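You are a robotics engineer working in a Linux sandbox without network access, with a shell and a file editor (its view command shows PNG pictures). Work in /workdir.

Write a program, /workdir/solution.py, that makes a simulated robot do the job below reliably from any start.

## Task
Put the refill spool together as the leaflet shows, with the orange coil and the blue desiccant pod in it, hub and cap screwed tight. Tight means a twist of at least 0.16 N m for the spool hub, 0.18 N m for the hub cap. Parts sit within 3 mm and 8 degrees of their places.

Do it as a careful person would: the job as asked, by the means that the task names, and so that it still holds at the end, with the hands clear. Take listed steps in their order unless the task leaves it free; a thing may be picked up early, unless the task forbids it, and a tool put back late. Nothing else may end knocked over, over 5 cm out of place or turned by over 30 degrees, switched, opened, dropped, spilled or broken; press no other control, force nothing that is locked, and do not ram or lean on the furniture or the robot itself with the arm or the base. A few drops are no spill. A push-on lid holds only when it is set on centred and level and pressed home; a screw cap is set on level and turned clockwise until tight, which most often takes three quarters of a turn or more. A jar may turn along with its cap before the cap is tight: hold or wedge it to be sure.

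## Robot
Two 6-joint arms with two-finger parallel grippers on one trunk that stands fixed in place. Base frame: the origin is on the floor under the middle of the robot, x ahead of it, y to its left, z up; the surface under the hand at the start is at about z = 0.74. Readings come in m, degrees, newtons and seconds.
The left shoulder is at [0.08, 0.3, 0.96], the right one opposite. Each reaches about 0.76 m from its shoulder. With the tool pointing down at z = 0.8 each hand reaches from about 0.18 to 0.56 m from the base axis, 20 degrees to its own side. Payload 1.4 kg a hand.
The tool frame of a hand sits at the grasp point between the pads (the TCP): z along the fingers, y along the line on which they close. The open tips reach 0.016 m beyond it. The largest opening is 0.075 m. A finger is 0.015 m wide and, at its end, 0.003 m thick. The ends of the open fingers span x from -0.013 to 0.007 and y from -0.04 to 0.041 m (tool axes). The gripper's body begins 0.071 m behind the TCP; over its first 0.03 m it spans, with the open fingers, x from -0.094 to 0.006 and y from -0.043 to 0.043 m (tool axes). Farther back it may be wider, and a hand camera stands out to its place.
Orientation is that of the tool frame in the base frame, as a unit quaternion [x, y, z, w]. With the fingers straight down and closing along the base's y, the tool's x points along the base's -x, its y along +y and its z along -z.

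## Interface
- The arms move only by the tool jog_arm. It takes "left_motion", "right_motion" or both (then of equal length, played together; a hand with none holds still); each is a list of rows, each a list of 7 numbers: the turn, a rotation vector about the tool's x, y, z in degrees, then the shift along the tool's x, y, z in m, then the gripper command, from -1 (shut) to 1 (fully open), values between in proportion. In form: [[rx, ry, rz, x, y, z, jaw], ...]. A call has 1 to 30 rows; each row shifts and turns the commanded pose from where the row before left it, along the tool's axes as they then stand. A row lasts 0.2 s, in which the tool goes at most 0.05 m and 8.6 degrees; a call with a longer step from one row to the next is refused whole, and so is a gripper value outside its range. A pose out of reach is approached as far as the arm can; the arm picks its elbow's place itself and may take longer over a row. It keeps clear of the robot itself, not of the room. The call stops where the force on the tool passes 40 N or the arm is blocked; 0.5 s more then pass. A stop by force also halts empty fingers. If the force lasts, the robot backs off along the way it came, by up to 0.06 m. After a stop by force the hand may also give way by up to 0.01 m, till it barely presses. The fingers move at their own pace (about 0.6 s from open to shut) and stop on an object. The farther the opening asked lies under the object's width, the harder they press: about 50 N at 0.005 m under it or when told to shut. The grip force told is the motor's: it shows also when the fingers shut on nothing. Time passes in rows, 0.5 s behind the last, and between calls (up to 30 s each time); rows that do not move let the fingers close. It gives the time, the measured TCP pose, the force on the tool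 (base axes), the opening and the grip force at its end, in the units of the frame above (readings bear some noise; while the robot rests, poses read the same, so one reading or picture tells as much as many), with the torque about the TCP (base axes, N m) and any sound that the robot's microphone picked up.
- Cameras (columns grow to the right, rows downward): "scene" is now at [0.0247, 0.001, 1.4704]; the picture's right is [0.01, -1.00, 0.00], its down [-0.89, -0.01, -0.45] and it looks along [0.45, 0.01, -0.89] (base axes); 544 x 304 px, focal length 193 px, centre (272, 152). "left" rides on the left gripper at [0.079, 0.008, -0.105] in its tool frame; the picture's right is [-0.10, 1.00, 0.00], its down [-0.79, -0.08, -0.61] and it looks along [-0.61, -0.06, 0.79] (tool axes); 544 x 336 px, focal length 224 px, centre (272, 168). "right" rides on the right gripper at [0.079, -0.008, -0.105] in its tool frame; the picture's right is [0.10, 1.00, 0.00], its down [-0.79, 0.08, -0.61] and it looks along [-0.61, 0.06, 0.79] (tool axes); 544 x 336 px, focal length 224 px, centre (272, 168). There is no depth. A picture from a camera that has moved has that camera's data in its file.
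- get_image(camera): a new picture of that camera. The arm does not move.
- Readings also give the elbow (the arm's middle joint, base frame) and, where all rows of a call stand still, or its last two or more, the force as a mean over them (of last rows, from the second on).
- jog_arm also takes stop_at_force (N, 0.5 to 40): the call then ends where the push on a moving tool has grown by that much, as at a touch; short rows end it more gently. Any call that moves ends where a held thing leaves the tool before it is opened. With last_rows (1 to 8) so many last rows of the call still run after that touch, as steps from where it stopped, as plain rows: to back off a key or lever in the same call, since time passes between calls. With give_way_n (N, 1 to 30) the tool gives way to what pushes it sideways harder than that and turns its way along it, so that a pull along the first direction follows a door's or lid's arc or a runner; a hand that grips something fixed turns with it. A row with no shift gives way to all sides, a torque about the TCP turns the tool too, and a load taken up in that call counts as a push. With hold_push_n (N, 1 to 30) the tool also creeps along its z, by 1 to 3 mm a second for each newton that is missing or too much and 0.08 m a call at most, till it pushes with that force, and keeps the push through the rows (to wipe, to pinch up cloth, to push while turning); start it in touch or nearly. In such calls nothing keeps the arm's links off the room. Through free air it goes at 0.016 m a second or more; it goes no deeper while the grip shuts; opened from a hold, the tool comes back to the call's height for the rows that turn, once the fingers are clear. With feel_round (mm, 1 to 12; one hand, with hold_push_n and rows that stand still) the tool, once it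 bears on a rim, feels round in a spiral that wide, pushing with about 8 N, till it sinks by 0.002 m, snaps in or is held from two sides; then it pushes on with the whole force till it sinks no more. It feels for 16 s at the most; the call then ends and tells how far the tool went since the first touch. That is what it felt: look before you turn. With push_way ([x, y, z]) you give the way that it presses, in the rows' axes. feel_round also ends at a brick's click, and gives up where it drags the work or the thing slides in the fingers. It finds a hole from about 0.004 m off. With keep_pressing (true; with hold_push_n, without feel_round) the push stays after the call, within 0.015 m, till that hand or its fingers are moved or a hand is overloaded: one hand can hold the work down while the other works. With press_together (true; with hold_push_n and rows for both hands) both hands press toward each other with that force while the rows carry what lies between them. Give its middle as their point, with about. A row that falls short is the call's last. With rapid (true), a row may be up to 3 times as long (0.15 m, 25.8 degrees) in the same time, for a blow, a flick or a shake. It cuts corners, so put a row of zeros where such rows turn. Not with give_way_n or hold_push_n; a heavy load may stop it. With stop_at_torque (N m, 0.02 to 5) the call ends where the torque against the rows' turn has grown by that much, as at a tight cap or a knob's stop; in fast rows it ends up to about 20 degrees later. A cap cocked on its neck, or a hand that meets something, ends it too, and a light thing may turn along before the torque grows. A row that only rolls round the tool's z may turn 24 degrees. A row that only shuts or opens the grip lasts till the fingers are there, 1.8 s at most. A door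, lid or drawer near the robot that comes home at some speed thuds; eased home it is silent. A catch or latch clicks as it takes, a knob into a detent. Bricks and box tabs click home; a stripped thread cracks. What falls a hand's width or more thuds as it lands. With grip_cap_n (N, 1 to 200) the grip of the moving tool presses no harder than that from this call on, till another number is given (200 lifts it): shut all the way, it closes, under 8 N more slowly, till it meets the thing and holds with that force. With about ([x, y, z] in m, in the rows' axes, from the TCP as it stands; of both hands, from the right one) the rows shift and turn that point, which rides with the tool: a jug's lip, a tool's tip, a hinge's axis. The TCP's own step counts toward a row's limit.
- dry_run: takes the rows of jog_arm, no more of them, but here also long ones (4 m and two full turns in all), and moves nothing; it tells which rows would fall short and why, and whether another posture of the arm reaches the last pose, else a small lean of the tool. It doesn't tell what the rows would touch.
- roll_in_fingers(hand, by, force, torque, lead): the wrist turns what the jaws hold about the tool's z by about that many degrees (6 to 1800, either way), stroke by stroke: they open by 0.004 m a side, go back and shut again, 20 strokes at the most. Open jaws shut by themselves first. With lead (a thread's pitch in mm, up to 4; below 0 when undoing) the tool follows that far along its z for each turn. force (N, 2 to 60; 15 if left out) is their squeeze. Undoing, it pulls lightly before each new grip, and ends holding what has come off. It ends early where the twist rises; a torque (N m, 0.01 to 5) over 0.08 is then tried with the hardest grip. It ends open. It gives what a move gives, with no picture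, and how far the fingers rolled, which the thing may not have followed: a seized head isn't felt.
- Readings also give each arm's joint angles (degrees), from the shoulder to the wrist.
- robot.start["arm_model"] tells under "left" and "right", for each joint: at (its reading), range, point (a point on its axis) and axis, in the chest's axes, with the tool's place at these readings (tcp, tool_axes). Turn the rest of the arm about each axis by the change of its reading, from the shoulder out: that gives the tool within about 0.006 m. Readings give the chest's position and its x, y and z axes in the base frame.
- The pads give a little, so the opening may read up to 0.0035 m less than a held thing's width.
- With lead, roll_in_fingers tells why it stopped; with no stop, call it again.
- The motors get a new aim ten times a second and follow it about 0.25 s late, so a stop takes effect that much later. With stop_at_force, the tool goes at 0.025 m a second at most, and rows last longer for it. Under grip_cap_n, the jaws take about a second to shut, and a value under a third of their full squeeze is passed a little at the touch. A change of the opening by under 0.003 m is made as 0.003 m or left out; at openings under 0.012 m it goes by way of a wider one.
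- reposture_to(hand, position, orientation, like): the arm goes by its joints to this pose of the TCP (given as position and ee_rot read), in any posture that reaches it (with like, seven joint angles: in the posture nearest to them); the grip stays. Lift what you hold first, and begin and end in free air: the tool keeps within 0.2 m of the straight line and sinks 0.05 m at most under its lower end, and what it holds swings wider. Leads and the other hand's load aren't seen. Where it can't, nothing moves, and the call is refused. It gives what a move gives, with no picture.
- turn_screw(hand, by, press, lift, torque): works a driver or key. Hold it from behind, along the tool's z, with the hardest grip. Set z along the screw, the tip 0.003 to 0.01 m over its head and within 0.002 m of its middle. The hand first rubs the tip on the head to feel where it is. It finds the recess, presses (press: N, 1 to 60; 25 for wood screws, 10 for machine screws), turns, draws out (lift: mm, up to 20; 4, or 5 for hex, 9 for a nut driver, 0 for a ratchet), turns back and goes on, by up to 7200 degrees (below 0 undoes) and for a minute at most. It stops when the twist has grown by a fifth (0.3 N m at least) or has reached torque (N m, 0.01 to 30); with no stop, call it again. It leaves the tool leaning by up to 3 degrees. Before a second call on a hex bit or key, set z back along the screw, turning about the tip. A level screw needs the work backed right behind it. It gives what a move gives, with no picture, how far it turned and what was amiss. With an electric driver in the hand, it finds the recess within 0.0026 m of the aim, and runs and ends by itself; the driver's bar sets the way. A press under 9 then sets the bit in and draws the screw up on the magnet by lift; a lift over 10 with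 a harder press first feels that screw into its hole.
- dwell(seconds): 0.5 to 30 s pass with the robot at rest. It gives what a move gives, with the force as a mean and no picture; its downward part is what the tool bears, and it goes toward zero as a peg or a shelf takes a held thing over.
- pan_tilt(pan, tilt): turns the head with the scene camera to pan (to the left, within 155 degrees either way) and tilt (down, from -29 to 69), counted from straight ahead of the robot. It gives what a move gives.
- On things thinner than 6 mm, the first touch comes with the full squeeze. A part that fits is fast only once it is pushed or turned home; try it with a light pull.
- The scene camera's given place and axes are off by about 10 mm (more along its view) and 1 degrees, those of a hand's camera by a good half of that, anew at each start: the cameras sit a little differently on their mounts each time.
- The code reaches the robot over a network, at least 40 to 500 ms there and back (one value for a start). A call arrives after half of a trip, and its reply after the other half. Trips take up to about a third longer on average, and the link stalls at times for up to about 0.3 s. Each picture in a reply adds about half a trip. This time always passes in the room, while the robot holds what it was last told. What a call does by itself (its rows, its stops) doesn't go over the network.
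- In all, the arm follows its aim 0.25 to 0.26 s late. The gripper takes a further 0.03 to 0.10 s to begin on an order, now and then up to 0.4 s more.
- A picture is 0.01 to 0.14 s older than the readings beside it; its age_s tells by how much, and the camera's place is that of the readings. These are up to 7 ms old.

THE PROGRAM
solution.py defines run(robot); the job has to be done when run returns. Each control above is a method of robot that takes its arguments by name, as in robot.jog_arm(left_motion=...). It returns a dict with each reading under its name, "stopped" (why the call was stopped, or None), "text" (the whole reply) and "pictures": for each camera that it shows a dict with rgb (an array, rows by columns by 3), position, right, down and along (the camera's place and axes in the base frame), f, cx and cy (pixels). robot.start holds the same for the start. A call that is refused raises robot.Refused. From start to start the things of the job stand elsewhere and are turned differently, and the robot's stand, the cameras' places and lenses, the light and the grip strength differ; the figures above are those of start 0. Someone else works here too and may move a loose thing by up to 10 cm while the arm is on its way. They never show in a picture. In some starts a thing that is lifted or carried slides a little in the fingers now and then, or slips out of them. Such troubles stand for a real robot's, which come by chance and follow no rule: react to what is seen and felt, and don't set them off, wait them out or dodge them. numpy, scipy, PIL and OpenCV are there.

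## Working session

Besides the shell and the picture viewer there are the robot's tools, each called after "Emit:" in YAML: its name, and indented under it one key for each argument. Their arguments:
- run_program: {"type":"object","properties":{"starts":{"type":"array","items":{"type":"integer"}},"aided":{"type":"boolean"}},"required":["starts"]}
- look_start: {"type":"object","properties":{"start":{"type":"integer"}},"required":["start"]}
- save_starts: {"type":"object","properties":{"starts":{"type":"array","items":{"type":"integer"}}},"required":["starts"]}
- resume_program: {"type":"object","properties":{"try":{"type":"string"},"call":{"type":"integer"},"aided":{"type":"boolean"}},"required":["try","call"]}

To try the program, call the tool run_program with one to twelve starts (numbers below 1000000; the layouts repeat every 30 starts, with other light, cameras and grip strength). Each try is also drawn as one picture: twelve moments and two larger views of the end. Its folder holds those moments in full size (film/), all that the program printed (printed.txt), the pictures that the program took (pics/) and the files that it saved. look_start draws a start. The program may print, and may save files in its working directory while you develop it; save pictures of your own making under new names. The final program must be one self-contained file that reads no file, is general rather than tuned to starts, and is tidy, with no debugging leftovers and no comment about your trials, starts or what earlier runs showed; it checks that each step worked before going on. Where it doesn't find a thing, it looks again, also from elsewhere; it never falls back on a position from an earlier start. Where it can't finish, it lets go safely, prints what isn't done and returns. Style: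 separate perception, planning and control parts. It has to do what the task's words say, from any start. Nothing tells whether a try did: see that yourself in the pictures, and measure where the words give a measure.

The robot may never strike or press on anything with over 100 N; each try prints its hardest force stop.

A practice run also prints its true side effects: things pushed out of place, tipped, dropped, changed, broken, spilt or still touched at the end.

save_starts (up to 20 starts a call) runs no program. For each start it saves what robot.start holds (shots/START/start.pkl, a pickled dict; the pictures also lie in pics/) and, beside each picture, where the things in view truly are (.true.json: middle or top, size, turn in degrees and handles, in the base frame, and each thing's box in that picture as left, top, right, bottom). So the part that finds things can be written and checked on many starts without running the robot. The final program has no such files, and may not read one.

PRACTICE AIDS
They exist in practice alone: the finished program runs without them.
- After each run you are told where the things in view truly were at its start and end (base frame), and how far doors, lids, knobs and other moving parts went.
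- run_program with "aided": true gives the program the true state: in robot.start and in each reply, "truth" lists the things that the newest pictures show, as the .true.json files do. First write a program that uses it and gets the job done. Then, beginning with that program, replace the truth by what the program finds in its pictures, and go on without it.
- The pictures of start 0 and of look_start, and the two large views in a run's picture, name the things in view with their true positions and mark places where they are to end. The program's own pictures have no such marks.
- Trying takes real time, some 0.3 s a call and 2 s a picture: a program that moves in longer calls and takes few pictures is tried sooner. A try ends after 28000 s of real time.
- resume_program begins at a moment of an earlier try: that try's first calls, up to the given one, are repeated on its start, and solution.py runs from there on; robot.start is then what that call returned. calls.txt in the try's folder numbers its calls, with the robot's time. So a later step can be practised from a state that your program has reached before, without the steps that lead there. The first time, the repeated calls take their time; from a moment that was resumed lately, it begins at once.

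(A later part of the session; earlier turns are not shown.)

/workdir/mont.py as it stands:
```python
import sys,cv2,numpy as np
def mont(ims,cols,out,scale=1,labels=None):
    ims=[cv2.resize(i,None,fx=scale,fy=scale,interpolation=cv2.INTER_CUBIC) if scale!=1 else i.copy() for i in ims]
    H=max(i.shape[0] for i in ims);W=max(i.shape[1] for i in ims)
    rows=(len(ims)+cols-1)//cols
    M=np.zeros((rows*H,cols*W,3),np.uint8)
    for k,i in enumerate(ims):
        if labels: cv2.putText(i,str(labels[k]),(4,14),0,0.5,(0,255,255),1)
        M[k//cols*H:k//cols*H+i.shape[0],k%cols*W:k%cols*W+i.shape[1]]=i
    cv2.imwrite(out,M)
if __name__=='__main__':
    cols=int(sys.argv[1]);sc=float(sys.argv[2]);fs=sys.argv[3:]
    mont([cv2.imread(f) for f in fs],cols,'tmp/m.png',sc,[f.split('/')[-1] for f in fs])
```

```bash
cd /workdir && cat src/e_ctrl.py devlog.py full.py
```

```text
# ======================================================================================
# Control
# ======================================================================================

class Link:
    """The connection to the robot; it keeps the newest readings and the commanded poses."""

    def __init__(self, robot):
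        self.robot, self.readings = robot, robot.start
        self.aims = {side: self.pose(side) for side in SIDES}

    def call(self, name, **arguments):
        try:
            reply = getattr(self.robot, name)(**arguments)
        except self.robot.Refused as refusal:
            raise Trouble(f"{name} was refused: {refusal}") from refusal
        if "left_position" in reply:
            self.readings = reply
        return reply

    def picture(self, camera):
        return self.call("get_image", camera=camera)["pictures"][camera]

    def pose(self, side):
        return frame(Rotation.from_quat(self.readings[side + "_ee_rot"]).as_matrix(), self.readings[side + "_position"])

    def jog(self, side, goals, jaw, **options):
        """Command one arm through poses, one row each or more for long steps."""
        poses = [self.aims[side]]
        for goal in goals:
            start, (distance, angle) = poses[-1], apart(poses[-1], goal)
            count = int(max(distance / 0.045, angle / (8 * DEG))) + 1
            poses += [blend(start, goal, i / count) for i in range(1, count + 1)]
        for first in range(0, len(poses) - 1, 30):
            part = np.array(poses[first:first + 31])
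            steps = inverse(part[:-1]) @ part[1:]
            rows = np.column_stack([turn_of(steps[:, :3, :3]) / DEG, steps[:, :3, 3], np.full(len(steps), jaw)])
            reply = self.call("jog_arm", **{side + "_motion": rows.tolist()}, **options)
            self.aims[side] = part[-1]
            if reply["stopped"] or "out of reach" in reply["text"]:
                for either in SIDES:
                    self.aims[either] = self.pose(either)
                    self.resync(either)
                raise Trouble(f"the {side} arm was {reply['stopped'] or 'at the end of its reach'}")

    def resync(self, side):
        """The robot's aim creeps away from the one kept here; set both to where the arm is."""
        pose, readings = self.pose(side), self.readings
        with suppress(Trouble):
            self.call("reposture_to", hand=side, position=readings[side + "_position"],
                      orientation=readings[side + "_ee_rot"], like=readings[side + "_joint angles"])
            self.aims[side] = pose


class Arm:
    """One arm with its hand and camera.

    The joints are springs with friction. The motors' aim is kept here, and is set beyond the
    goal by the lag that friction causes and by the stretch that a wanted force needs.
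    """

    STIFFNESS = np.array([80.0, 80.0, 80.0, 10.0, 10.0, 10.0])
    LAG = np.array([[0.38, 1.2, 0.5, 0.5, 0.5, 0.55], [0.38, 1.5, 0.8, 0.8, 0.55, 0.6]]) * DEG
    FULL_GAP = 0.075

    def __init__(self, link, side):
        self.link, self.side = link, side
        start = link.robot.start
        self.kinematics = Kinematics(start["arm_model"][side], np.round(start["chest position"], 3))
        self.model = ArmModel(self.kinematics)
        self.given_mount = inverse(link.pose(side)) @ given_pose(start["pictures"][side])
        self.mount = self.given_mount
        self.lag = self.LAG.copy()
        self.opening = self.FULL_GAP
        self.held = self.hold = None
        self.weight = 0.0

    # ---- readings

    def joints(self):
        return self.kinematics.backward(self.link.pose(self.side))

    def aim(self):
        return self.kinematics.backward(self.link.aims[self.side])

    def pose(self):
        return self.model.forward(self.joints())

    def gap(self):
        return self.link.readings[self.side + "_finger_gap"]

    def is_holding(self):
        return self.held is not None and self.spans(grip_for(self.held, self.hold))

    def spans(self, grip):
        return grip.least < self.gap() < grip.most

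    def part_pose(self):
        return self.pose() @ self.hold

    def snapshot(self):
        """A picture of the hand's camera with the joint angles at which it was taken."""
        picture = self.link.picture(self.side)
        return picture, self.kinematics.backward(given_pose(picture) @ inverse(self.given_mount))

    def view_of(self, picture, q):
        return hand_view(picture, self.model.forward(q), self.mount, self.gap())

    def look(self):
        return self.view_of(*self.snapshot())

    # ---- aims

    def play(self, aims, **options):
        """Send the motors through these joint aims."""
        jaw = np.clip(2 * self.opening / self.FULL_GAP - 1, -1, 1)
        aims = np.clip(aims, *(self.kinematics.limits + [DEG, -DEG]).T)
        self.link.jog(self.side, self.kinematics.forward(aims), jaw, **options)

    def bearing(self, q, press=0.0):
        """The aim at which the joints rest at q, with the load in the hand and a downward push."""
        tool = self.kinematics.forward(q)
        point = middle_of(self.held, tool @ self.hold) if self.held else tool[:3, 3]
        return q + self.kinematics.joint_torques(q, point, (self.weight - press) * UP) / self.STIFFNESS

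    def lead(self, way):
        """How far the aims must run ahead of joints that are to move this way."""
        return np.clip(way / (0.1 * DEG), -1, 1) * np.where(way > 0, *self.lag)

    def follow(self, poses, press=0.0, learn=False):
        """Take the tool through poses, let the joints come to rest and ease off the lead."""
        path = np.vstack([self.joints(), self.model.backward(np.array(poses))])
        ways = np.diff(path, axis=0) * min(len(poses), 4)
        aims = [self.bearing(q, press) + self.lead(way) for q, way in zip(path[1:], ways)]
        first = [self.bearing(path[0], press) + 0.7 * self.lead(ways[0])] * (len(poses) > 1)
        self.play(first + aims + aims[-1:] * 2 + [self.bearing(path[-1], press)])
        if learn:
            short = path[-1] - self.joints()
            self.lag += 0.35 * np.array([short * (ways[-1] > 0.1 * DEG), -short * (ways[-1] < -0.1 * DEG)])
            self.lag = np.clip(self.lag, 0.3 * self.LAG, 2 * self.LAG)

    def slide(self, goal, step=0.008, press=0.0, learn=False):
        """Move the tool along a straight line."""
        start = self.pose()
        distance, angle = apart(start, goal)
        count = int(max(distance, angle * 0.2) / step) + 1
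        self.follow([blend(start, goal, i / count) for i in range(1, count + 1)], press, learn)

    def settle(self, goal, point=(0, 0, TIP), within=0.0005, tries=6):
        """Creep up on a goal until a point of the tool is this near to it, seen from above."""
        point = np.array([point], float)
        wanted = carry(goal, point)[0]
        shares, ways = np.zeros(6), np.zeros(6)
        for _ in range(tries):
            q, pose = self.joints(), self.pose()
            error = wanted - carry(pose, point)[0]
            near = abs(error[2]) < 0.0015 and apart(pose, goal)[1] < 0.7 * DEG
            if near and np.hypot(*error[:2]) < within:
                break
            way = self.model.backward(goal) - q
            if near and np.hypot(*error[:2]) < 0.002:
                slope = jacobian(lambda x: carry(self.model.forward(q + np.r_[0, 0, 0, x, 0]), point)[0, :2], np.zeros(2))[1]
                way = np.r_[0, 0, 0, np.linalg.solve(slope, error[:2]), 0]
            way *= abs(way) > np.array([0.04, 0.07, 0.07, 0.07, 0.07, 0.2]) * DEG
            shares = np.where(way * ways > 0, shares + 0.18, 0.8)
            ways = way
            self.play([self.bearing(q + way) + shares * self.lead(10 * way)] * 3 + [self.bearing(q + way)])
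        return wanted - carry(self.pose(), point)[0]

    def bear_down(self, *forces):
        """Change the push on what the tool rests on, step by step so that none acts sideways."""
        for force in forces:
            self.play([self.bearing(self.joints(), force)] * 2)

    def orbit(self, centre, angles):
        """The tool's poses on its way round the upright line through a point."""
        return frame(about(2, angles), centre) @ shifted(self.pose(), -centre)

    def twist(self, press):
        """The clockwise torque on the held part, friction included, by the wrist's lag and as read."""
        q = self.joints()
        way = (self.model.backward(self.orbit(self.part_pose()[:3, 3], -0.01)) - q) / 0.01
        torques = self.STIFFNESS * (self.aim() - self.bearing(q, press))
        return (torques[3:] @ way[3:] + self.link.readings[self.side + "_wrist_torque"][2]) / 2

    # ---- fingers

    def set_opening(self, opening, **options):
        self.opening = opening
        self.play([self.aim()] * 2, **options)

    def shut(self, force):
        self.set_opening(0, grip_cap_n=force)


import pickle, traceback
np.set_printoptions(precision=2, suppress=True, linewidth=200)
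LOG=[];TRUTH={};OUT=open('out.txt','w');SPY=[]
SHORT={'spool base':'base','filament coil':'coil','desiccant pod':'pod','top flange':'flange','spool hub':'hub','hub cap':'cap'}
class Spy:
    def __init__(s,robot):
        s.r=robot;s.start=robot.start;s.Refused=robot.Refused;s.n=0;s.t=0;s.note('start',{},robot.start);SPY.append(s)
    def note(s,name,kw,rep):
        for t in rep.get('truth') or []: TRUTH[SHORT.get(t['name'],t['name'])]=t
        s.t=rep.get('time',s.t)
        LOG.append((name,kw,rep if name in('start','get_image') else {k:v for k,v in rep.items() if k!='pictures'}))
        if rep.get('stopped'): note('STOPPED',name,rep['stopped'][:70],'gaps',rep['left_finger_gap'],rep['right_finger_gap'],'at',rep['left_position' if 'left_motion' in kw else 'right_position'])
        for k in rep:
            if 'sound' in k or 'hear' in k: note('SOUND',k,rep[k])
        return rep
    def __getattr__(s,name):
        def f(**kw):
            s.n+=1
            return s.note(name,kw,getattr(s.r,name)(**kw))
        return f
def save(): pickle.dump(LOG,open('log.pkl','wb'))
def note(*a):
    a=list(a)
    if a[0] in('sight','hold'):
        g,guess=a[2],a[3];a=a[:2]+a[4:]
        if g is None: a.append('none')
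        else:
            d=offset_between(guess,g.pose) if a[0]=='hold' else np.r_[(g.pose-guess)[:3,3],offset_between(guess,g.pose)[3:]]
            a+=['s%.2f n%d'%(g.support,g.count),(d*[1e3,1e3,1e3,57.3,57.3]).round(1),'at',(middle_of(g.name,g.pose)*1000).round(1)]
            if g.name in TRUTH: a+=['err',((middle_of(g.name,g.pose)-TRUTH[g.name]['centre'])*1000).round(),'tilt',TRUTH[g.name]['tilt']]
            draw(g,a[0])
    print('%d %.0fs'%(SPY[-1].n,SPY[-1].t),*[round(float(x),4) if isinstance(x,float) else x for x in a],file=OUT,flush=True)
def draw(g,tag):
    v=g.view;im=cv2.resize(np.clip(v.rgb[...,::-1]*170,0,255).astype(np.uint8),None,fx=2,fy=2,interpolation=cv2.INTER_CUBIC)
    for p in silhouette(v,g.name,g.pose,{})[1]: cv2.circle(im,tuple(((p+.5)*2).astype(int)),1,(0,255,0),-1)
    cv2.imwrite('v%03d_%s_%s.jpg'%(SPY[-1].n,tag,g.name),im)
def dump(w,name):
    d=dict(aims=w.link.aims,poses=w.poses,chart=w.chart,head_error=w.head_error,arms={s:{k:v for k,v in a.__dict__.items() if k!='link'} for s,a in w.arms.items()})
    def plain(x):
        if isinstance(x,dict): return {k:plain(v) for k,v in x.items()}
        if isinstance(x,(Chart,Kinematics,ArmModel)): return ('OBJ',type(x).__name__,plain(x.__dict__))
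        return x
    d.update({k:v for k,v in w.__dict__.items() if k not in d and k!='link'})
    pickle.dump(plain(d),open(name+'.pkl','wb'));note('DUMP',name)

def restore(robot,path):
    d=pickle.load(open(path,'rb'))
    def back(x):
        if isinstance(x,dict): return {k:back(v) for k,v in x.items()}
        if isinstance(x,tuple) and len(x)==3 and isinstance(x[0],str) and x[0]=='OBJ':
            o=object.__new__(globals()[x[1]]);o.__dict__.update(back(x[2]));return o
        return x
    d=back(d);d.setdefault('done',list(d['stack']));w=object.__new__(Assembly);w.link=Link(Spy(robot));arms=d.pop('arms');w.__dict__.update(d);w.arms={}
    w.link.aims=w.__dict__.pop('aims',None) or {s:a.pop('aim') for s,a in arms.items()}
    for s,a in arms.items():
        w.arms[s]=object.__new__(Arm);w.arms[s].__dict__.update(a);w.arms[s].link=w.link
    return w
def tr(*names): return ' '.join('%s %s y%s t%s'%(n,(np.array(TRUTH[n]['centre'])*1000).round(1),TRUTH[n].get('yaw'),TRUTH[n].get('tilt')) for n in names if n in TRUTH)
def wrench(arm):
    q=arm.joints();a=arm.aim();p=arm.kinematics.forward(q)[:3,3]
    J=np.array([arm.kinematics.joint_torques(q,p,e[:3],e[3:]) for e in np.eye(6)]).T
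    return np.linalg.solve(J,(a-q)*arm.STIFFNESS)
run0=run
def run(robot):
    try: run0(Spy(robot))
    except Exception: note(traceback.format_exc());print(traceback.format_exc())
    finally: save()
```

```bash
cd /workdir && cat src/d_plan.py
```

```text
# ======================================================================================
# Planning
# ======================================================================================

# How a part is taken: how far the finger tips reach below its top, how far from its axis,
# the least and most width between the pads, the opening beforehand and the squeeze in newtons.
Grip = namedtuple("Grip", "depth offset least most opening force")
GRIPS = {
    "base": Grip(0.007, 0, 0.025, 0.042, 0.054, 40),
    "coil": Grip(0.016, 0.0385, 0.032, 0.044, 0.056, 40),
    "hub": Grip(0.015, 0, 0.034, 0.046, 0.062, 60),
    "pod": Grip(0.009, 0, 0.022, 0.034, 0.048, 12),
    "flange": Grip(0.0065, 0, 0.045, 0.057, 0.069, 30),
    "cap": Grip(0.013, 0, 0.043, 0.055, 0.070, 60),
}
END_GRIPS = {"hub": Grip(0.02, 0, 0.048, 0.06, 0.075, 30), "pod": Grip(0.02, 0, 0.044, 0.056, 0.072, 12)}
TIP, PAD = 0.0157, 0.006
CAMERA = np.array([0.079, 0, -0.105])
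TOP_LEANS = np.array([5, 10, 15, 20, 25, 30, 35, 40]) * DEG
SIDE_LEANS = np.array([-50, -45, 50, 55]) * DEG
FLAT_LEANS = np.array([-50, -55, -60, -70, -80, 100, 110, 120, 130, -130]) * DEG
SPARE_LEANS = np.array([60, 70, 80, -100, -110, -120]) * DEG
SPINS = frame(about(2, np.arange(0, 360, 10) * DEG))
SCREW_LEANS = np.array([10, 15, 20]) * DEG
PRESSED = (-0.025, 0, -0.03)  # where the motors aim, from the tool, under a firm push

Transfer = namedtuple("Transfer", "cost side hold pick place target")


def hand_points(gap):
    """Points on the fingers and on the rest of the hand, in the tool frame."""
    finger = np.array([(5, 2, 16), (-5, 2, 16), (6, 6, 3), (-17, 3, 2), (6, 8, -10), (-12, 8, -12), (-31, 3, -13),
                       (6, 15, -30), (-20, 12, -30), (-45, 4, -28), (6, 24, -50), (-30, 22, -50), (-65, 8, -50)]) / 1000
    body = np.mgrid[-0.094:0.006:5j, -0.05:0.05:5j, -0.071:-0.071:1j].reshape(3, -1).T
    camera = np.mgrid[0.057:0.101:2j, -0.028:0.028:3j, -0.127:-0.085:2j].reshape(3, -1).T
    wrist = np.mgrid[-0.094:0.0:2j, -0.04:0.04:2j, -0.2:-0.1:2j].reshape(3, -1).T
    return np.vstack([finger_points(finger, gap, side) for side in (-1, 1)]), np.vstack([body, camera, wrist])


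def part_points(name):
    rim = about(2, np.arange(12) * 30 * DEG) @ (radius_of(name), 0, 0)
    return np.vstack([rim, rim + SHAPES[name].steps[0][2] * UP])


def distance_to(points, name, pose):
    local = carry(inverse(pose), points)
    out = np.hypot(local[..., 0], local[..., 1])
    return np.min([np.hypot(np.maximum(out - radius, 0), np.maximum(abs(local[..., 2] - (low + high) / 2)
                                                                    - (high - low) / 2, 0))
                   for radius, low, high in SHAPES[name].steps], axis=0)


def hold_for(name, lean, side=1):
    """A part's pose in the tool frame when the hand leans this much against its axis."""
    grip, height = GRIPS[name], SHAPES[name].height
    level, reach = (height - grip.depth, TIP) if abs(lean) < 44 * DEG else (0.66 * height, PAD)
    return frame(position=(0, 0, reach)) @ inverse(frame(tool_axes(0, lean), (0, side * grip.offset, level)))


def holds_for(name, start, target, top_leans):
    """The holds with which a part may be taken from one pose to another, and their extra costs."""
    upright = [pose[2, 2] > 0.7 for pose in (start, target)]
    if all(upright):
        walls = (1, -1) if GRIPS[name].offset else (1,)
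        return [(hold_for(name, lean, wall), 4 * abs(lean - 17 * DEG)) for lean, wall in product(top_leans, walls)]
    if any(upright):
        return [(hold_for(name, lean), 0) for lean in SIDE_LEANS]
    by_ends = frame(about(0, np.pi / 2), (0, SHAPES[name].height / 2, PAD))
    return ([(hold_for(name, lean), 0) for lean in FLAT_LEANS] + [(hold_for(name, lean), 1) for lean in SPARE_LEANS]
            + [(hold, 3) for hold in (by_ends, reversed_part(name, by_ends))])


def grip_for(name, hold):
    return END_GRIPS[name] if abs(hold[1, 2]) > 0.7 else GRIPS[name]


def backed_off(tool, height=0.035, back=0.05):
    """The pose from which the hand's camera looks at what the hand is about to take."""
    return shifted(tool, height * UP - back * tool[..., :3, 2])


class Planner:
    """Chooses arms, grips, spots and ways, from the chart and the parts' poses.

    Grips like those of transfers that have just been given up cost more.
    """

    def __init__(self, models, chart, poses, given_up=()):
        self.models, self.chart, self.poses, self.given_up = models, chart, poses, given_up

    def room(self, points, skip=()):
        """How far sets of points keep from the parts and from the tall things on the table."""
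        room = Chart.at(self.chart.clearance, points) + 0.25 * np.minimum(points[..., 2] - TABLE, 0.25) - 0.008
        for name, pose in self.poses.items():
            if name not in skip:
                room = np.minimum(room, distance_to(points, name, pose))
        return room.min(axis=-1)

    def hand_room(self, tools, gap, skip=()):
        """The hand's clearance; its fingers may come near the table and the skipped parts."""
        fingers, rest = (carry(tools, points) for points in hand_points(gap))
        return np.min([self.room(fingers, skip) - 0.002, fingers[..., 2].min(axis=-1) - TABLE + 0.008,
                       self.room(rest, skip) - 0.005, rest[..., 2].min(axis=-1) - TABLE - 0.008], axis=0)

    def strain(self, side, tools, gap, skip=()):
        """How awkward it is to work at these tool poses; infinite where it can't be done."""
        model = self.models[side]
        margin = np.min([model.margin(t) for t in (tools, raised(tools, 0.08), backed_off(tools))], axis=0)
        cost = np.full(margin.shape, np.inf)
        within = margin > 1.5 * DEG
        if within.any():
            room, q = self.hand_room(tools[within], gap, skip), model.backward(tools[within])
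            cost[within] = (np.where(room > 0, 3 * np.maximum(0, 1 - room / 0.01), np.inf)
                            + 3 * np.maximum(0, 1 - margin[within] / (12 * DEG)) + 0.3 * abs(q[:, 5]) + 0.5 * abs(q[:, 4]))
        return cost

    def tool_for(self, side, name, hold, poses, skip=()):
        """For each of a part's poses, the least strain and the tool pose that has it."""
        tools = poses[:, None] @ SPINS @ inverse(hold)
        level = (abs(tools[..., 2, 1]) < 0.1) | (abs(poses[:, None, 2, 2]) > 0.7)
        level &= tools[..., 2, 2] < -0.4
        cost = np.full(level.shape, np.inf)
        cost[level] = self.strain(side, tools[level], grip_for(name, hold).opening, (name, *skip))
        if grip_for(name, hold) is not GRIPS[name]:
            cost += 3 * abs(tools[..., 2, 0] + 0.25)
        best = cost.argmin(axis=1)
        return cost.min(axis=1), tools[np.arange(len(poses)), best]

    def transfer(self, name, start, targets, penalties=0, sides=SIDES, skip=(), top_leans=TOP_LEANS):
        """The easiest way for one hand to take a part and set it at one of the targets."""
        best = None
        for side, (hold, extra) in product(sides, holds_for(name, start, targets[0], top_leans)):
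            (taking,), (pick,) = self.tool_for(side, name, hold, start[None])
            taking += extra + 2 * sum(plan.side == side and apart(plan.hold, hold)[1] < 12 * DEG for plan in self.given_up)
            if np.isfinite(taking) and (best is None or taking < best.cost):
                setting, places = self.tool_for(side, name, hold, targets, skip)
                costs = taking + setting + penalties
                index = costs.argmin()
                if np.isfinite(costs[index]) and (best is None or costs[index] < best.cost):
                    best = Transfer(costs[index], side, hold, pick, places[index], targets[index])
        return best

    def ease_of_taking(self, name, poses, leans, sides, skip=()):
        walls = (1, -1) if GRIPS[name].offset else (1,)
        return np.min([self.tool_for(side, name, hold_for(name, lean, wall), poses, skip)[0] + 2 * (abs(lean) > 26 * DEG)
                       for side, lean, wall in product(sides, leans, walls)], axis=0)

    def approach(self, name, goal, sides, skip, leans):
        """A move on the table that brings a part closer to standing ready for an arm that gets to its goal."""
        start = self.poses[name]
        sides = [side for side in sides if np.isfinite(self.ease_of_taking(name, goal[None], leans, [side], skip)[0])]
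        places, spare = self.spots(name)
        if not sides or not len(places):
            return None
        crowding = 2 * np.maximum(0, 1 - spare / 0.04) + 2 * np.linalg.norm(places - goal[:2, 3], axis=1)
        targets = np.array([standing(place) for place in places])
        ease = self.ease_of_taking(name, targets, leans[1::2], sides)
        plan = self.transfer(name, start, targets, crowding + ease)
        if name not in ROLLERS or tilt_of(start) < 45 * DEG or (plan and plan.cost < 6):
            return plan
        targets = np.array([lying(name, place, yaw) for place in places for yaw in np.arange(0, 360, 30) * DEG])
        costs = np.repeat(crowding + np.minimum(ease, 3), 12) + 2 * self.ease_of_taking(name, targets, SIDE_LEANS, SIDES)
        usable = np.isfinite(costs)
        turned = usable.any() and self.transfer(name, start, targets[usable], costs[usable] + 2)
        return min((option for option in (plan, turned) if option), key=lambda option: option.cost, default=None)

    def resting_place(self, side, name, hold, near):
        """The easiest pose on the table for a held part, and the tool pose for it."""
        places, spare = self.spots(name, 0.012)
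        costs = 2 * np.maximum(0, 1 - spare / 0.04) + 5 * np.linalg.norm(places - near, axis=1)
        targets = [(cost, standing(place)) for cost, place in zip(costs, places)]
        if name in ROLLERS:
            targets += [(costs[i] + 3, lying(name, places[i], yaw))
                        for i in np.argsort(costs)[:20] for yaw in np.arange(0, 360, 30) * DEG]
        if targets:
            strains, tools = self.tool_for(side, name, hold, np.array([target for _, target in targets]))
            best = (strains + [cost for cost, _ in targets]).argmin()
            if np.isfinite(strains[best]):
                return targets[best][1], tools[best]
        raise Trouble(f"there is no place to put the {name} down")

    def stroke(self, side, name, pose, hold, skip):
        """The longest clockwise turn that a hand can give a part: its first pose and its angle."""
        model = self.models[side]
        tools = pose @ SPINS @ inverse(hold)
        rolls = model.backward(tools)[:, 5]
        tools, rolls = tools[np.argsort(-rolls)], -np.sort(-rolls)
        free = (abs(rolls) < 100 * DEG) & (model.margin(tools) > 3 * DEG) & (model.margin(raised(tools, 0.04)) > 0)
        free &= body_room(shifted(tools, PRESSED)) > 0
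        free &= self.hand_room(tools, GRIPS[name].opening, (name, *skip)) > 0.005
        runs, count = ndimage.label(free)
        if not count:
            return tools[0], 0.0
        longest = runs == np.bincount(runs)[1:].argmax() + 1
        return tools[longest][0], (longest.sum() - 1) * 10 * DEG

    def screwing_strain(self, side, place):
        """How awkward it is for an arm to turn the hub and the cap at a place."""
        pose, hold = standing(place, TABLE + 0.01), hold_for("hub", SCREW_LEANS[1])
        first, angle = self.stroke(side, "hub", pose, hold, SHAPES)
        if angle < 90 * DEG:
            return np.inf
        return 2 * (190 * DEG - angle) + 3 * max(0, 1 - self.models[side].margin(first) / (15 * DEG))

    def building_spots(self):
        """Places to build the spool on and their costs; the first is where the base lies."""
        places, spare = self.spots("base", 0.008)
        places, spare = np.vstack([self.poses["base"][:2, 3], places]), np.append(0.03, spare)
        strains = np.sort([[self.screwing_strain(side, place) for side in SIDES] for place in places])
        costs = strains[:, 0] + 0.5 * np.minimum(strains[:, 1], 5) + 2 * np.maximum(0, 1 - spare / 0.03)
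        return np.array([standing(place) for place in places]), costs + 4 * np.maximum(0, abs(places[:, 1]) - 0.15)

    def spots(self, name, gap=0.03):
        """Places on the table that have room for a part, and how much they have to spare."""
        places = np.mgrid[0.28:0.62:0.03, -0.48:0.49:0.04].reshape(2, -1).T
        spare = Chart.at(self.chart.room, places) - 0.01
        for other, pose in self.poses.items():
            if other != name:
                spare = np.minimum(spare, np.linalg.norm(places - middle_of(other, pose)[:2], axis=1) - extent_of(other))
        spare -= extent_of(name) + gap
        return places[spare > 0], spare[spare > 0]

    def way(self, side, start, goal, gap, held=None):
        """Poses from start to goal over everything on the table; held is (name, hold)."""
        model = self.models[side]
        points = np.vstack(hand_points(gap) + ((carry(held[1], part_points(held[0])),) if held else ()))

        def lifted(pose, height):
            return raised(pose, max(0, TABLE + height - carry(pose, points)[:, 2].min()))

        def leg(a, b):
            first, last = model.backward(a), model.backward(b)
            shares = np.linspace(0, 1, int(max(np.abs(last - first).max() / (6 * DEG), apart(a, b)[0] / 0.03)) + 2)[1:]
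            swung = model.forward(first + np.outer(shares, last - first))
            straight = frame(swung[:, :3, :3], a[:3, 3] + np.outer(shares, b[:3, 3] - a[:3, 3]))
            return list(np.where((model.margin(straight) > 0)[:, None, None], straight, swung))

        ways = []
        for height, pull in [(0.03, 0), (0.06, 0)] * bool(held) + [(0.085, 0), (0.085, 0.06), (0.085, 0.12)]:
            up, over = lifted(start, height), lifted(goal, height)
            stops = [up, over] if not pull else [up] + [self._pulled(model, p, pull) for p in (up, over)] + [over]
            poses = [lifted(pose, height) for a, b in zip(stops, stops[1:]) for pose in leg(a, b)]
            room = self.room(carry(np.array(poses), points))
            wanted = min(room[0], room[-1], 0.02) if height > 0.08 else 0.024
            lacking = min(room.min() - wanted, body_room(np.array(poses)).min(), 0)
            ways.append((lacking - 0.01 * pull, leg(start, up) + poses + leg(over, goal)))
            if ways[-1][0] > -0.004:
                return ways[-1][1]
        return max(ways[-3:], key=lambda way: way[0])[1]

    @staticmethod
    def _pulled(model, pose, distance):
        pulled = shifted(pose, (-distance, 0, 0.5 * distance))
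        return pulled if model.margin(pulled) > 0 else pose

    def viewpoints(self, side, point, distances, yaws=np.arange(-100, 101, 20), leans=(-10, 0, 10, 20, 30, 40)):
        """Reachable, clear tool poses whose camera has a point well in view."""
        model = self.models[side]
        yaws, leans, distances = np.array(list(product(yaws, leans, distances))).T
        axes = tool_axes(model.heading(point) + yaws * DEG, leans * DEG)
        tools = frame(axes, point - distances[:, None] * axes[:, :, 2])
        tools = tools[model.margin(tools) > 4 * DEG]
        return tools[self.hand_room(tools, 0.075) > 0.012] if len(tools) else tools

    def close_view(self, point, distance, slant, across):
        """The arm and tool pose that best show a point, at a slant from above and square to a direction."""
        options = []
        for side in SIDES:
            tools = self.viewpoints(side, point, (distance, 1.25 * distance))
            if len(tools):
                q, sights = self.models[side].backward(tools), carry(tools, CAMERA[None])[:, 0] - point
                costs = (3 * abs(unit(sights) @ across) + 2 * abs(np.arccos(unit(sights)[:, 2]) - slant)
                         + 8 * np.linalg.norm(sights, axis=1) + abs(q) @ (0.3, 0, 0, 0, 0.3, 0.2))
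                options.append((costs.min(), side, tools[costs.argmin()]))
        if not options:
            raise OutOfReach("no hand gets near enough to look")
        return min(options, key=lambda option: option[0])[1:]

    def beside(self, side, tool):
        """A pose next to a tool pose, from which the camera sees past a wide part in the hand."""
        tools = shifted(tool, np.outer((0.12, -0.12), tool[:3, 1]) + 0.01 * UP)
        merits = np.minimum(self.models[side].margin(tools), 5 * DEG) + np.minimum(self.hand_room(tools, 0.13), 0.03)
        return tools[(merits + 0.01 * SIGN[side] * tools[:, 1, 3]).argmax()]

    def calibration_views(self, side, names, count=9):
        """Views of the wide parts that differ most in the arm's joints."""
        tools = np.vstack([self.viewpoints(side, middle_of(name, self.poses[name]), (0.14, 0.2, 0.28))
                           for name in names])
        tools = tools[(tools[:, 2, 3] > TABLE + 0.115) & (tools[:, 0, 3] > 0.25)]
        tools = tools[(self.hand_room(tools, 0.075) > 0.045) & (tools[:, 1, 3] * SIGN[side] > -0.12)]
        if not len(tools):
            return []
        joints = self.models[side].backward(tools) * [1.5, 1.5, 1.5, 1, 1, 0.7]
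        distance, chosen = np.linalg.norm(joints - joints.mean(axis=0), axis=1), []
        for _ in range(count):
            chosen.append(distance.argmax())
            gaps = np.linalg.norm(joints - joints[chosen[-1]], axis=1)
            distance = gaps if len(chosen) == 1 else np.minimum(distance, gaps)
        return [tools[i] for i in sorted(set(chosen), key=lambda i: joints[i, 5] * SIGN[side])]


def parked(side):
    return frame(tool_axes(SIGN[side] * 45 * DEG, 0), (0.25, SIGN[side] * 0.52, 0.96))
```

```bash
cd /workdir && sed -n 1,75p src/c_see.py; cat t29.py; python3 t29.py 041_start37 041_start19 041_start30 2>&1 | head -70
```

```text
# ======================================================================================
# Perception
# ======================================================================================

# A part is a stack of cylinders (radius, bottom, top) with a bore, about the z of its own
# frame. The steps are the outline as it shows, with rounded edges; height is the full one.
# Colours are counted against the table's.
Shape = namedtuple("Shape", "steps bore height colour")
WHITE, GREY, BLACK, BLUE = (1.0, 1.0, 1.0), (0.62, 0.66, 0.70), (0.27, 0.27, 0.28), (0.22, 0.36, 0.7)
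SHAPES = {
    "base": Shape(((0.0660, 0.0008, 0.0021), (0.0195, 0.0021, 0.0078), (0.0153, 0.0078, 0.0165)), 0, 0.017, BLACK),
    "coil": Shape(((0.0568, 0.0008, 0.0331),), 0.0217, 0.034, (1.1, 0.52, 0.24)),
    "hub": Shape(((0.0203, 0.0006, 0.0430), (0.0197, 0.0430, 0.0534)), 0.0165, 0.054, GREY),
    "pod": Shape(((0.0140, 0.0008, 0.0491),), 0, 0.050, BLUE),
    "flange": Shape(((0.0657, 0.0008, 0.0031), (0.0255, 0.0031, 0.0118)), 0.0208, 0.012, BLACK),
    "cap": Shape(((0.0250, 0.0008, 0.0204),), 0, 0.021, (1.1, 0.9, 0.25)),
}
ROLLERS = ("hub", "pod")

# The edge of a finger as the hand's camera sees it: tool x, thickness, tool z.
FINGER_EDGE = np.array([(-44.3, 2.0, -27.5), (-17.7, 0.2, 1.6), (-5.2, 0.1, 15.5), (4.8, 0.3, 15.9),
                        (5.5, 2.8, 16.0), (5.6, 7.4, -10.5), (5.9, 23.4, -49.9)]) / 1000
FINGER_ROOT = np.array([(6, 28, -68), (6, 0, -68), (-70, 0, -60)]) / 1000
GRIPPER_FRONT = np.array([(6, -60, -54), (6, 60, -54), (6, 60, -75), (6, -60, -75)]) / 1000

# How many pixels an outline is sought on either side, round by round.
NEAR, FAR = (10, 6, 3, 2, 2), (16, 10, 6, 3, 2, 2)

# What one picture tells about a part: its pose, the share of its outline that was found
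# there, and the residuals slope @ offset + miss for small offsets from that pose.
Sighting = namedtuple("Sighting", "name view pose support count slope miss")


def radius_of(name):
    return SHAPES[name].steps[0][0]


def extent_of(name):
    """The radius of the patch of table that a part may cover, standing or lying."""
    return np.hypot(radius_of(name), SHAPES[name].height / 2) if name in ROLLERS else radius_of(name)


def middle_of(name, pose):
    return pose[..., :3, 3] + pose[..., :3, 2] * SHAPES[name].height / 2


def standing(place, z=TABLE):
    return frame(position=(place[0], place[1], z))


def lying(name, place, yaw):
    """A part on its side with its top towards yaw; its own x points up."""
    axis = np.array([np.cos(yaw), np.sin(yaw), 0])
    middle = np.array([place[0], place[1], TABLE + radius_of(name)])
    return frame(np.column_stack([UP, np.cross(axis, UP), axis]), middle - axis * SHAPES[name].height / 2)


def reversed_part(name, pose):
    """The same part turned end for end."""
    return pose @ frame(about(0, np.pi), (0, 0, SHAPES[name].height))


def tilt_of(pose):
    return np.arccos(np.clip(pose[2, 2], -1, 1))


def nudged(pose, offset):
    """A part's pose after a shift along its x, y, z and a tilt about its x, y."""
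    return pose @ small_frame(np.append(offset, 0))


def offset_between(pose, other):
    local = inverse(pose) @ other
    return np.append(local[:3, 3], (-local[1, 2], local[0, 2]))

from off import *
def f(d,dump):
    R=Run(d,dump);L=R.L
    for l in R.out:
        if ' grip cap' in l:
            n=int(l.split()[0]);T=R.truth(n)
            if 'cap' not in T or T['cap']['centre'][2]<.79: continue
            s='right' if 'right_motion' in L[n][1] else 'left';a=R.w['arms'][s];zs=[]
            for k in (n,n+3,n+4,n+5):
                r=L[k][2]
                if s+'_position' not in r: continue
                p=frame(Rotation.from_quat(r[s+'_ee_rot']).as_matrix(),r[s+'_position']);t=a['model'].forward(a['kinematics'].backward(p))
                zs.append(carry(t,np.array([[5,25,16],[5,-25,16],[-5,25,16],[-5,-25,16]])/1e3)[:,2].min()*1000)
            print(d,n,l.split('cap')[1][:22],'cap',T['cap']['centre'][2],'tips',np.array(zs).round(1),'flange-base yaw',T['flange']['yaw']-T['base']['yaw'])
for d in sys.argv[1:]: f(d,'/workdir/runs/%s/flange.pkl'%(d if d<'042' else '041_start37'))
041_start37 416  [-2.16 -0.7  -5.75] 0 cap 0.805 tips [804.1 801.6 801.7 801.1] flange-base yaw 69.0
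041_start37 439  [3.01 1.52 4.07] 0.04 cap 0.804 tips [793.1 789.9 789.8 789.5] flange-base yaw 69.0
041_start19 429  [ 0.11  0.38 -0.55] 0 cap 0.805 tips [799.1 797.6 797.4 797.3] flange-base yaw -90.0
041_start19 453  [-0.46 -0.1   0.12] 0 cap 0.803 tips [798.6 797.1 796.8 796.7] flange-base yaw -89.0
041_start19 478  [ 0.19  0.37 -0.8 ] 0 cap 0.802 tips [799.7 798.2 798.  797.9] flange-base yaw -90.0
041_start19 499  [ 0.14  0.4  -1.2 ] 0 cap 0.801 tips [799.8 798.3 798.  797.9] flange-base yaw -89.0
041_start30 436  [-0.92  0.4  -0.38] 0 cap 0.805 tips [798.4 796.  796.1 795.8] flange-base yaw -189.0
041_start30 459  [0.25 0.95 0.8 ] 0.04 cap 0.803 tips [797.1 795.  795.1 794.8] flange-base yaw -189.0
041_start30 483  [ 0.22  0.6  -0.52] 0 cap 0.802 tips [798.4 796.5 796.3 796. ] flange-base yaw -188.0
041_start30 506  [-0.69 -0.21 -0.17] 0 cap 0.801 tips [798.1 796.4 796.2 796.1] flange-base yaw -189.0
```

```bash
cd /workdir && ls runs | tail -20; grep -n -E "grip cap|run |tight|DONE" runs/041_start37/out.txt | tail -42 | cut -c1-200
```

```text
040_start35
040_start37
040_start38
040_start43
040_start44
040_start49
041_start19
041_start30
041_start32
041_start33
041_start34
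041_start36
041_start37
041_start39
041_start40
041_start41
041_start42
041_start49
042_start37
043_start37
74:213 493s run -30 0.0794 7.1752 hub [510. -66. 776.] y-118.0 t0 base [510. -66. 748.] y37.0 t0
75:214 496s run -56 0.0567 6.982 hub [510. -66. 776.] y-143.0 t0 base [510. -66. 748.] y37.0 t0
76:215 498s run -81 0.09 6.7967 hub [510. -66. 775.] y-168.0 t0 base [510. -66. 748.] y37.0 t0
77:216 501s run -97 0.0511 6.6749 hub [510. -66. 775.] y177.0 t0 base [510. -66. 748.] y37.0 t0
82:231 532s run 69 0.0501 8.3594 hub [511. -65. 775.] y152.0 t0 base [511. -65. 748.] y37.0 t0
83:232 535s run 45 0.2739 8.1534 hub [511. -65. 775.] y129.0 t0 base [511. -65. 748.] y36.0 t0
84:238 544s tight 0.1964 hub [511. -65. 775.] y126.0 t0 base [511. -65. 748.] y36.0 t0
85:239 546s tight 0.2591 hub [511. -65. 775.] y123.0 t0 base [511. -65. 748.] y36.0 t0
86:240 547s tight 0.2592 hub [511. -65. 775.] y119.0 t0 base [511. -65. 748.] y36.0 t0
87:241 549s tight 0.5273 hub [511. -65. 775.] y117.0 t0 base [511. -65. 748.] y35.0 t0
92:247 558s DONE hub base [511. -65. 748.] y34.0 t0 coil [511. -66. 761.] y-72.0 t0 hub [511. -65. 775.] y116.0 t0 pod [ 439. -191.  765.] y-163.0 t0 flange [ 423. -315.  746.] y73.0 t0 cap [366. -46.
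121:309 708s DONE pod base [512. -66. 748.] y35.0 t0 coil [512. -66. 761.] y-71.0 t0 hub [512. -66. 775.] y117.0 t0 pod [513. -65. 782.] y-177.0 t0 flange [ 423. -315.  746.] y73.0 t0 cap [366. -46. 7
139:348 794s DONE flange base [513. -66. 748.] y35.0 t0 coil [513. -66. 761.] y-71.0 t0 hub [513. -66. 775.] y117.0 t0 pod [513. -66. 782.] y-177.0 t0 flange [513. -66. 784.] y103.0 t0 cap [366. -46. 
143:362 826s grip cap [-0.13 -1.58 -1.05] 0.049 55.3
158:400 916s run -20 0.0962 53.5817 cap [514. -64. 805.] y80.0 t0 base [514. -64. 748.] y34.0 t0
159:401 918s run -45 0.1318 53.3731 cap [514. -64. 805.] y55.0 t0 base [514. -64. 748.] y34.0 t0
160:402 921s run -72 0.1104 53.2685 cap [514. -64. 805.] y30.0 t0 base [515. -64. 748.] y34.0 t0
161:403 924s run -82 0.0935 53.3736 cap [514. -64. 805.] y20.0 t0 base [514. -64. 748.] y34.0 t0
167:416 950s grip cap [-2.16 -0.7  -5.75] 0.049 54.9
168:420 957s run 59 0.0775 50.1187 cap [517. -64. 805.] y-5.0 t0 base [517. -64. 748.] y34.0 t0
169:421 959s run 34 0.0796 49.414 cap [517. -64. 804.] y-30.0 t0 base [517. -64. 748.] y34.0 t0
170:422 962s run 9 0.0477 49.6105 cap [517. -64. 804.] y-55.0 t0 base [517. -64. 748.] y34.0 t0
171:423 965s run -15 0.0763 49.1853 cap [517. -64. 804.] y-79.0 t0 base [517. -64. 748.] y34.0 t0
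172:424 968s run -40 0.0958 49.177 cap [517. -64. 804.] y-104.0 t0 base [517. -64. 748.] y34.0 t0
173:425 970s run -65 0.1266 48.9725 cap [517. -64. 804.] y-129.0 t0 base [517. -64. 748.] y34.0 t0
174:426 973s run -86 0.161 48.5027 cap [516. -65. 804.] y-149.0 t0 base [516. -64. 749.] y33.0 t0
180:439 998s grip cap [3.01 1.52 4.07] 0.049 54.6
181:443 1005s run 59 0.113 49.0325 cap [515. -65. 803.] y-174.0 t0 base [515. -65. 748.] y33.0 t0
182:444 1008s run 34 0.183 48.7136 cap [514. -66. 803.] y162.0 t0 base [514. -66. 748.] y31.0 t0
183:450 1017s tight 0.0765 cap [514. -66. 803.] y158.0 t0 base [514. -66. 748.] y31.0 t0
184:451 1019s tight 0.1298 cap [514. -66. 803.] y155.0 t0 base [514. -66. 748.] y31.0 t0
185:452 1020s tight 0.1198 cap [514. -66. 803.] y151.0 t0 base [514. -66. 748.] y31.0 t0
186:453 1022s tight 0.1717 cap [514. -66. 803.] y147.0 t0 base [514. -66. 748.] y31.0 t0
187:454 1024s tight 0.1584 cap [514. -66. 803.] y143.0 t0 base [514. -66. 748.] y31.0 t0
188:455 1026s tight 0.2063 cap [514. -66. 803.] y139.0 t0 base [514. -66. 748.] y30.0 t0
189:456 1028s tight 0.222 cap [514. -66. 803.] y136.0 t0 base [514. -66. 748.] y30.0 t0
190:457 1029s tight 0.2391 cap [514. -66. 803.] y132.0 t0 base [514. -66. 748.] y30.0 t0
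191:458 1031s tight 0.2235 cap [514. -66. 803.] y128.0 t0 base [514. -66. 748.] y30.0 t0
192:459 1033s tight 0.2805 cap [514. -66. 803.] y124.0 t0 base [514. -66. 748.] y29.0 t0
193:460 1034s tight 0.312 cap [514. -66. 803.] y120.0 t0 base [514. -66. 748.] y29.0 t0
194:461 1036s tight 0.3489 cap [514. -66. 803.] y116.0 t0 base [514. -66. 748.] y29.0 t0
201:467 1046s DONE cap base [514. -66. 748.] y28.0 t0 coil [513. -66. 761.] y-79.0 t0 hub [514. -66. 775.] y110.0 t0 pod [515. -66. 782.] y177.0 t0 flange [514. -67. 784.] y76.0 t0 cap [514. -66. 803.
```

```bash
cd /workdir && cat lg.py; python3 lg.py 041_start37 408 420 0 | cut -c1-260; python3 lg.py 041_start37 431 442 0 | cut -c1-260
```

```text
import pickle,sys,numpy as np
np.set_printoptions(precision=3,suppress=True,linewidth=200)
L=pickle.load(open('runs/%s/log.pkl'%sys.argv[1],'rb'))
for n in range(int(sys.argv[2]),int(sys.argv[3])+1):
    name,kw,r=L[n]
    side=next((s for s in('left','right') if s+'_motion' in kw),None)
    if side:
        rows=np.array(kw[side+'_motion'])
        print(n,side,len(rows),'sum',rows.sum(0)[:6],'pos',np.array(r[side+'_position']),'q',r[side+'_joint angles'],'F',r[side+'_contact_force'],'gap',r[side+'_finger_gap'],r['stopped'])
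        if len(sys.argv)>4: print('   ',r['text'][:int(sys.argv[4])].replace('\n',' | '))
    else: print(n,name,kw)
408 reposture_to {'hand': 'right', 'position': [0.5117, -0.0609, 0.8176], 'orientation': [0.441, 0.881, -0.077, 0.157], 'like': [29.6, 62.1, 0.0, 46.4, 68.7, 109.9, 82.3]}
409 right 29 sum [ -45.598    7.245 -160.453   -0.002   -0.007    0.003] pos [ 0.519 -0.067  0.816] q [26.6, 65.3, 0.0, 40.5, 72.9, 74.3, -86.8] F [5.0, 2.3, 0.1] gap 0.0701 None
    
410 get_image {'camera': 'right'}
411 right 6 sum [ 0.645  0.076  2.25  -0.     0.     0.   ] pos [ 0.519 -0.065  0.812] q [26.7, 65.3, 0.0, 41.3, 71.6, 74.2, -84.5] F [3.0, 0.9, 1.0] gap 0.0701 None
    
412 right 4 sum [ 0.018 -0.002 -0.168  0.    -0.    -0.   ] pos [ 0.519 -0.066  0.812] q [26.7, 65.2, 0.0, 41.3, 71.6, 74.2, -84.6] F [3.9, 2.3, 0.2] gap 0.0701 None
    
413 right 4 sum [-0.018  0.003  0.168 -0.     0.001 -0.   ] pos [ 0.519 -0.065  0.812] q [26.8, 65.2, 0.0, 41.3, 71.6, 74.2, -84.3] F [6.8, 3.5, -0.4] gap 0.0701 None
    
414 right 4 sum [ 0.022  0.035 -0.026  0.     0.    -0.   ] pos [ 0.517 -0.066  0.812] q [26.8, 65.2, 0.0, 41.5, 71.7, 74.2, -84.3] F [4.5, 2.5, 0.9] gap 0.0701 None
    
415 right 4 sum [-0.013 -0.032  0.079  0.     0.001 -0.   ] pos [ 0.52  -0.065  0.821] q [26.7, 64.2, 0.0, 41.5, 71.6, 74.2, -84.3] F [4.7, 1.3, 1.0] gap 0.0701 None
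    
416 right 2 sum [-0.  0.  0. -0.  0. -0.] pos [ 0.519 -0.065  0.82 ] q [26.8, 64.2, 0.0, 41.6, 71.8, 74.2, -84.3] F [-1.2, -0.6, 1.5] gap 0.049 None
    
417 right 2 sum [-3.325  0.757  0.964  0.008  0.012  0.02 ] pos [ 0.519 -0.065  0.819] q [26.7, 64.3, 0.0, 41.6, 71.9, 74.2, -84.3] F [-3.0, -2.7, 5.1] gap 0.049 None
    
418 right 2 sum [-3.35   0.563  0.908  0.008  0.012  0.022] pos [ 0.519 -0.066  0.818] q [26.7, 64.3, 0.0, 42.0, 71.5, 74.3, -84.3] F [1.2, 1.7, 12.7] gap 0.049 None
    
419 right 2 sum [0.017 0.002 0.092 0.001 0.    0.001] pos [ 0.519 -0.066  0.818] q [26.7, 64.3, 0.0, 42.0, 71.5, 74.3, -84.3] F [0.5, 0.3, 12.8] gap 0.049 None
    
420 right 9 sum [ 5.844  1.27  24.337  0.004  0.006 -0.   ] pos [ 0.517 -0.067  0.818] q [26.7, 59.9, 0.0, 50.7, 60.9, 76.3, -59.1] F [2.6, 1.3, 14.0] gap 0.049 None
    
431 reposture_to {'hand': 'right', 'position': [0.5116, -0.0582, 0.8186], 'orientation': [0.479, 0.868, -0.062, 0.12], 'like': [28.4, 64.0, 0.0, 42.4, 72.2, 105.4, 85.9]}
432 right 28 sum [ -45.943    2.776 -164.057   -0.004   -0.005    0.005] pos [ 0.522 -0.063  0.817] q [26.7, 65.9, 0.0, 39.0, 73.1, 74.0, -85.7] F [-6.1, -2.0, 0.0] gap 0.0701 None
    
433 get_image {'camera': 'right'}
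434 right 6 sum [ 0.336  0.058  1.239  0.001  0.002 -0.   ] pos [ 0.52  -0.065  0.811] q [26.7, 65.6, 0.0, 41.0, 71.5, 74.1, -84.5] F [6.2, 2.8, 0.2] gap 0.0701 None
    
435 right 4 sum [-0.007 -0.018 -0.003 -0.     0.    -0.   ] pos [ 0.519 -0.065  0.811] q [26.7, 65.6, 0.0, 41.0, 71.6, 74.1, -84.5] F [0.2, 0.0, -0.7] gap 0.0701 None
    
436 right 4 sum [ 0.003  0.018 -0.007 -0.     0.001 -0.   ] pos [ 0.519 -0.066  0.811] q [26.6, 65.5, 0.0, 41.0, 71.8, 74.1, -84.5] F [-2.0, -1.4, -1.9] gap 0.0701 None
    
437 right 4 sum [ 0.004 -0.002 -0.123 -0.     0.001 -0.   ] pos [ 0.518 -0.067  0.81 ] q [26.6, 65.5, 0.0, 41.3, 71.8, 74.1, -84.6] F [2.9, 1.3, 0.1] gap 0.0701 None
    
438 right 4 sum [-0.005 -0.055  0.005 -0.     0.001 -0.   ] pos [ 0.517 -0.067  0.81 ] q [26.7, 65.3, 0.0, 41.6, 71.9, 74.1, -84.5] F [7.4, 2.4, -0.4] gap 0.0701 None
    
439 right 2 sum [-0.  0. -0. -0.  0. -0.] pos [ 0.518 -0.067  0.809] q [26.6, 65.3, 0.0, 42.0, 71.3, 74.1, -84.6] F [8.6, 4.3, 0.3] gap 0.049 None
    
440 right 2 sum [-4.168  0.72   1.278  0.012  0.016  0.03 ] pos [ 0.517 -0.067  0.807] q [26.6, 65.5, 0.0, 42.0, 71.3, 74.1, -84.6] F [-3.6, -0.8, 5.5] gap 0.049 None
    
441 right 2 sum [-3.37   0.615  1.009  0.009  0.012  0.023] pos [ 0.517 -0.067  0.806] q [26.6, 65.6, 0.0, 42.1, 71.2, 74.1, -84.6] F [4.8, 2.4, 13.4] gap 0.049 None
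    
442 right 2 sum [-0.06   0.052 -0.002  0.    -0.     0.001] pos [ 0.517 -0.067  0.806] q [26.6, 65.6, 0.0, 42.1, 71.2, 74.1, -84.6] F [4.1, 2.7, 13.8] gap 0.049 None
    
```

```bash
cd /workdir && cat off.py | head -60; grep -n -E "hook hub|TROUBLE|plan hub|plan base|spots" runs/041_start40/out.txt | cut -c1-200
```

```text
# offline harness: logged hand pictures with calibrated arms and truth
import pickle,glob,os,sys,re
for f in 'a_head b_geom c_see d_plan e_ctrl f_job'.split(): exec(open('/workdir/src/%s.py'%f).read())
from mont import mont
np.set_printoptions(precision=2,suppress=True,linewidth=220)
SHORT={'spool base':'base','filament coil':'coil','desiccant pod':'pod','top flange':'flange','spool hub':'hub','hub cap':'cap'}
def back(x):
    if isinstance(x,dict): return {k:back(v) for k,v in x.items()}
    if isinstance(x,tuple) and len(x)==3 and isinstance(x[0],str) and x[0]=='OBJ':
        o=object.__new__(globals()[x[1]]);o.__dict__.update(back(x[2]));return o
    return x
class Run:
    def __init__(s,d,dump='base'):
        s.d=d='/workdir/runs/'+d;s.L=pickle.load(open(d+'/log.pkl','rb'));s.w=back(pickle.load(open(dump if '/' in dump else d+'/%s.pkl'%dump,'rb')))
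        s.out=open(d+'/out.txt').read().split('\n')
    def view(s,n):
        name,kw,r=s.L[n];side=kw['camera'];p=r['pictures'][side]
        if side=='scene': return View(p,shifted(given_pose(p),s.w['head_error']))
        a=s.w['arms'][side];q=a['kinematics'].backward(given_pose(p)@inverse(a['given_mount']))
        gap=[x[2][side+'_finger_gap'] for x in s.L[:n+1] if side+'_finger_gap' in x[2]][-1]
        return hand_view(p,a['model'].forward(q),a['mount'],gap)
    def truth(s,n):
        T={}
        for x in s.L[:n+1]:
            for t in x[2].get('truth') or []: T[SHORT.get(t['name'],t['name'])]=t
        return T
    def images(s): return [n for n,x in enumerate(s.L) if x[0]=='get_image']
def show(v,items=(),others={},scale=2,crop=None):
    im=cv2.resize(np.clip(v.rgb[...,::-1]*170,0,255).astype(np.uint8),None,fx=scale,fy=scale,interpolation=cv2.INTER_CUBIC)
    for name,pose in items:
        pts,px,nr,ch=silhouette(v,name,pose,{k:p for k,p in others.items() if k!=name})
        if not len(px): continue
        off,con=find_edges(v.layers,px,nr,ch,2)
        for p,o,c in zip(px,off,con): cv2.circle(im,tuple(((p+.5)*scale).astype(int)),1,(0,255,0) if c>.25 and abs(o)<1 else (0,255,255) if c>.25 else (0,0,255),-1)
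    if crop:
        c=(v.project(middle_of(*items[0])[None])[0]*scale).astype(int);im=cv2.copyMakeBorder(im,crop,crop,crop,crop,0)[max(c[1],0):c[1]+2*crop,max(c[0],0):c[0]+2*crop]
    return im
3:61 116s spots 0.2886 0.0 [0.43 0.  ]
25:97 185s plan hub left False 7.4608 [-21.  58. -24. -40.   6.  31.] [ -18.   40.   12.  -47.  -10. -104.]
32:114 217s plan hub left False 1.5135 [-37.  51.  12. -54.  39. -83.] [ -21.   27.   53. -127.    1.   -2.]
39:137 256s plan hub left True 0.17 [-20.  35.  13. -61.   0.  -2.] [-39.  53. -22. -44.  -0.  -3.]
47:163 303s hook hub 1 [ 0.4  -1.42  0.82] [-1.15 -0.04 -2.09] depth [-5.51  0.1   0.83]
51:176 331s hook hub -1 [-0.53  0.06  1.14] [-1.11  0.77 -2.21] depth [-1.47  5.5   1.23]
55:186 355s hook hub 1 [-0.77 -0.21 -0.04] [-0.07  0.43 -0.36] depth [-3.89 -0.6   0.78]
59:200 385s hook hub -1 [-0.56 -0.65 -0.94] [-0.93  0.85 -2.35] depth [-0.58  4.85  1.14]
60:201 387s TROUBLE the hub does not go in
64:221 425s plan hub left True 0.1695 [-21.  56. -26. -43.   1.  -1.] [-39.  53. -23. -44.  -0.  -3.]
72:246 474s hook hub 1 [0.31 0.32 0.98] [-0.05  0.09 -0.67] depth [-5.03  0.08  1.21]
76:258 500s hook hub -1 [-0.17  0.6  -1.37] [ 0.34 -0.68  0.99] depth [-1.05  4.16  0.75]
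80:273 531s hook hub 1 [-1.17  0.22  1.71] [-0.43  0.34 -0.78] depth [-4.9  -0.18  1.02]
84:288 561s hook hub -1 [-1.71 -0.71 -1.04] [-1.27  0.19 -1.05] depth [-2.04  4.63  1.31]
85:289 564s TROUBLE the hub does not go in
89:308 600s plan hub left True 0.1683 [-21.  56. -25. -43.   0.  -1.] [-39.  53. -23. -44.  -0.  -3.]
97:334 649s hook hub 1 [ 0.31  0.08 -1.35] [ 0.81  0.61 -0.57] depth [-4.41 -0.71  0.86]
101:346 676s hook hub -1 [ 0.26 -0.68 -1.14] [-0.39  0.18  0.15] depth [0.5  3.88 1.43]
105:358 703s hook hub 1 [-0.63  0.37  0.06] [-0.5  -0.33 -0.17] depth [-5.34  0.19  0.74]
109:369 727s hook hub -1 [ 0.27 -0.45  0.01] [-0.25 -0.45 -0.24] depth [-0.48 -1.11 10.48]
```

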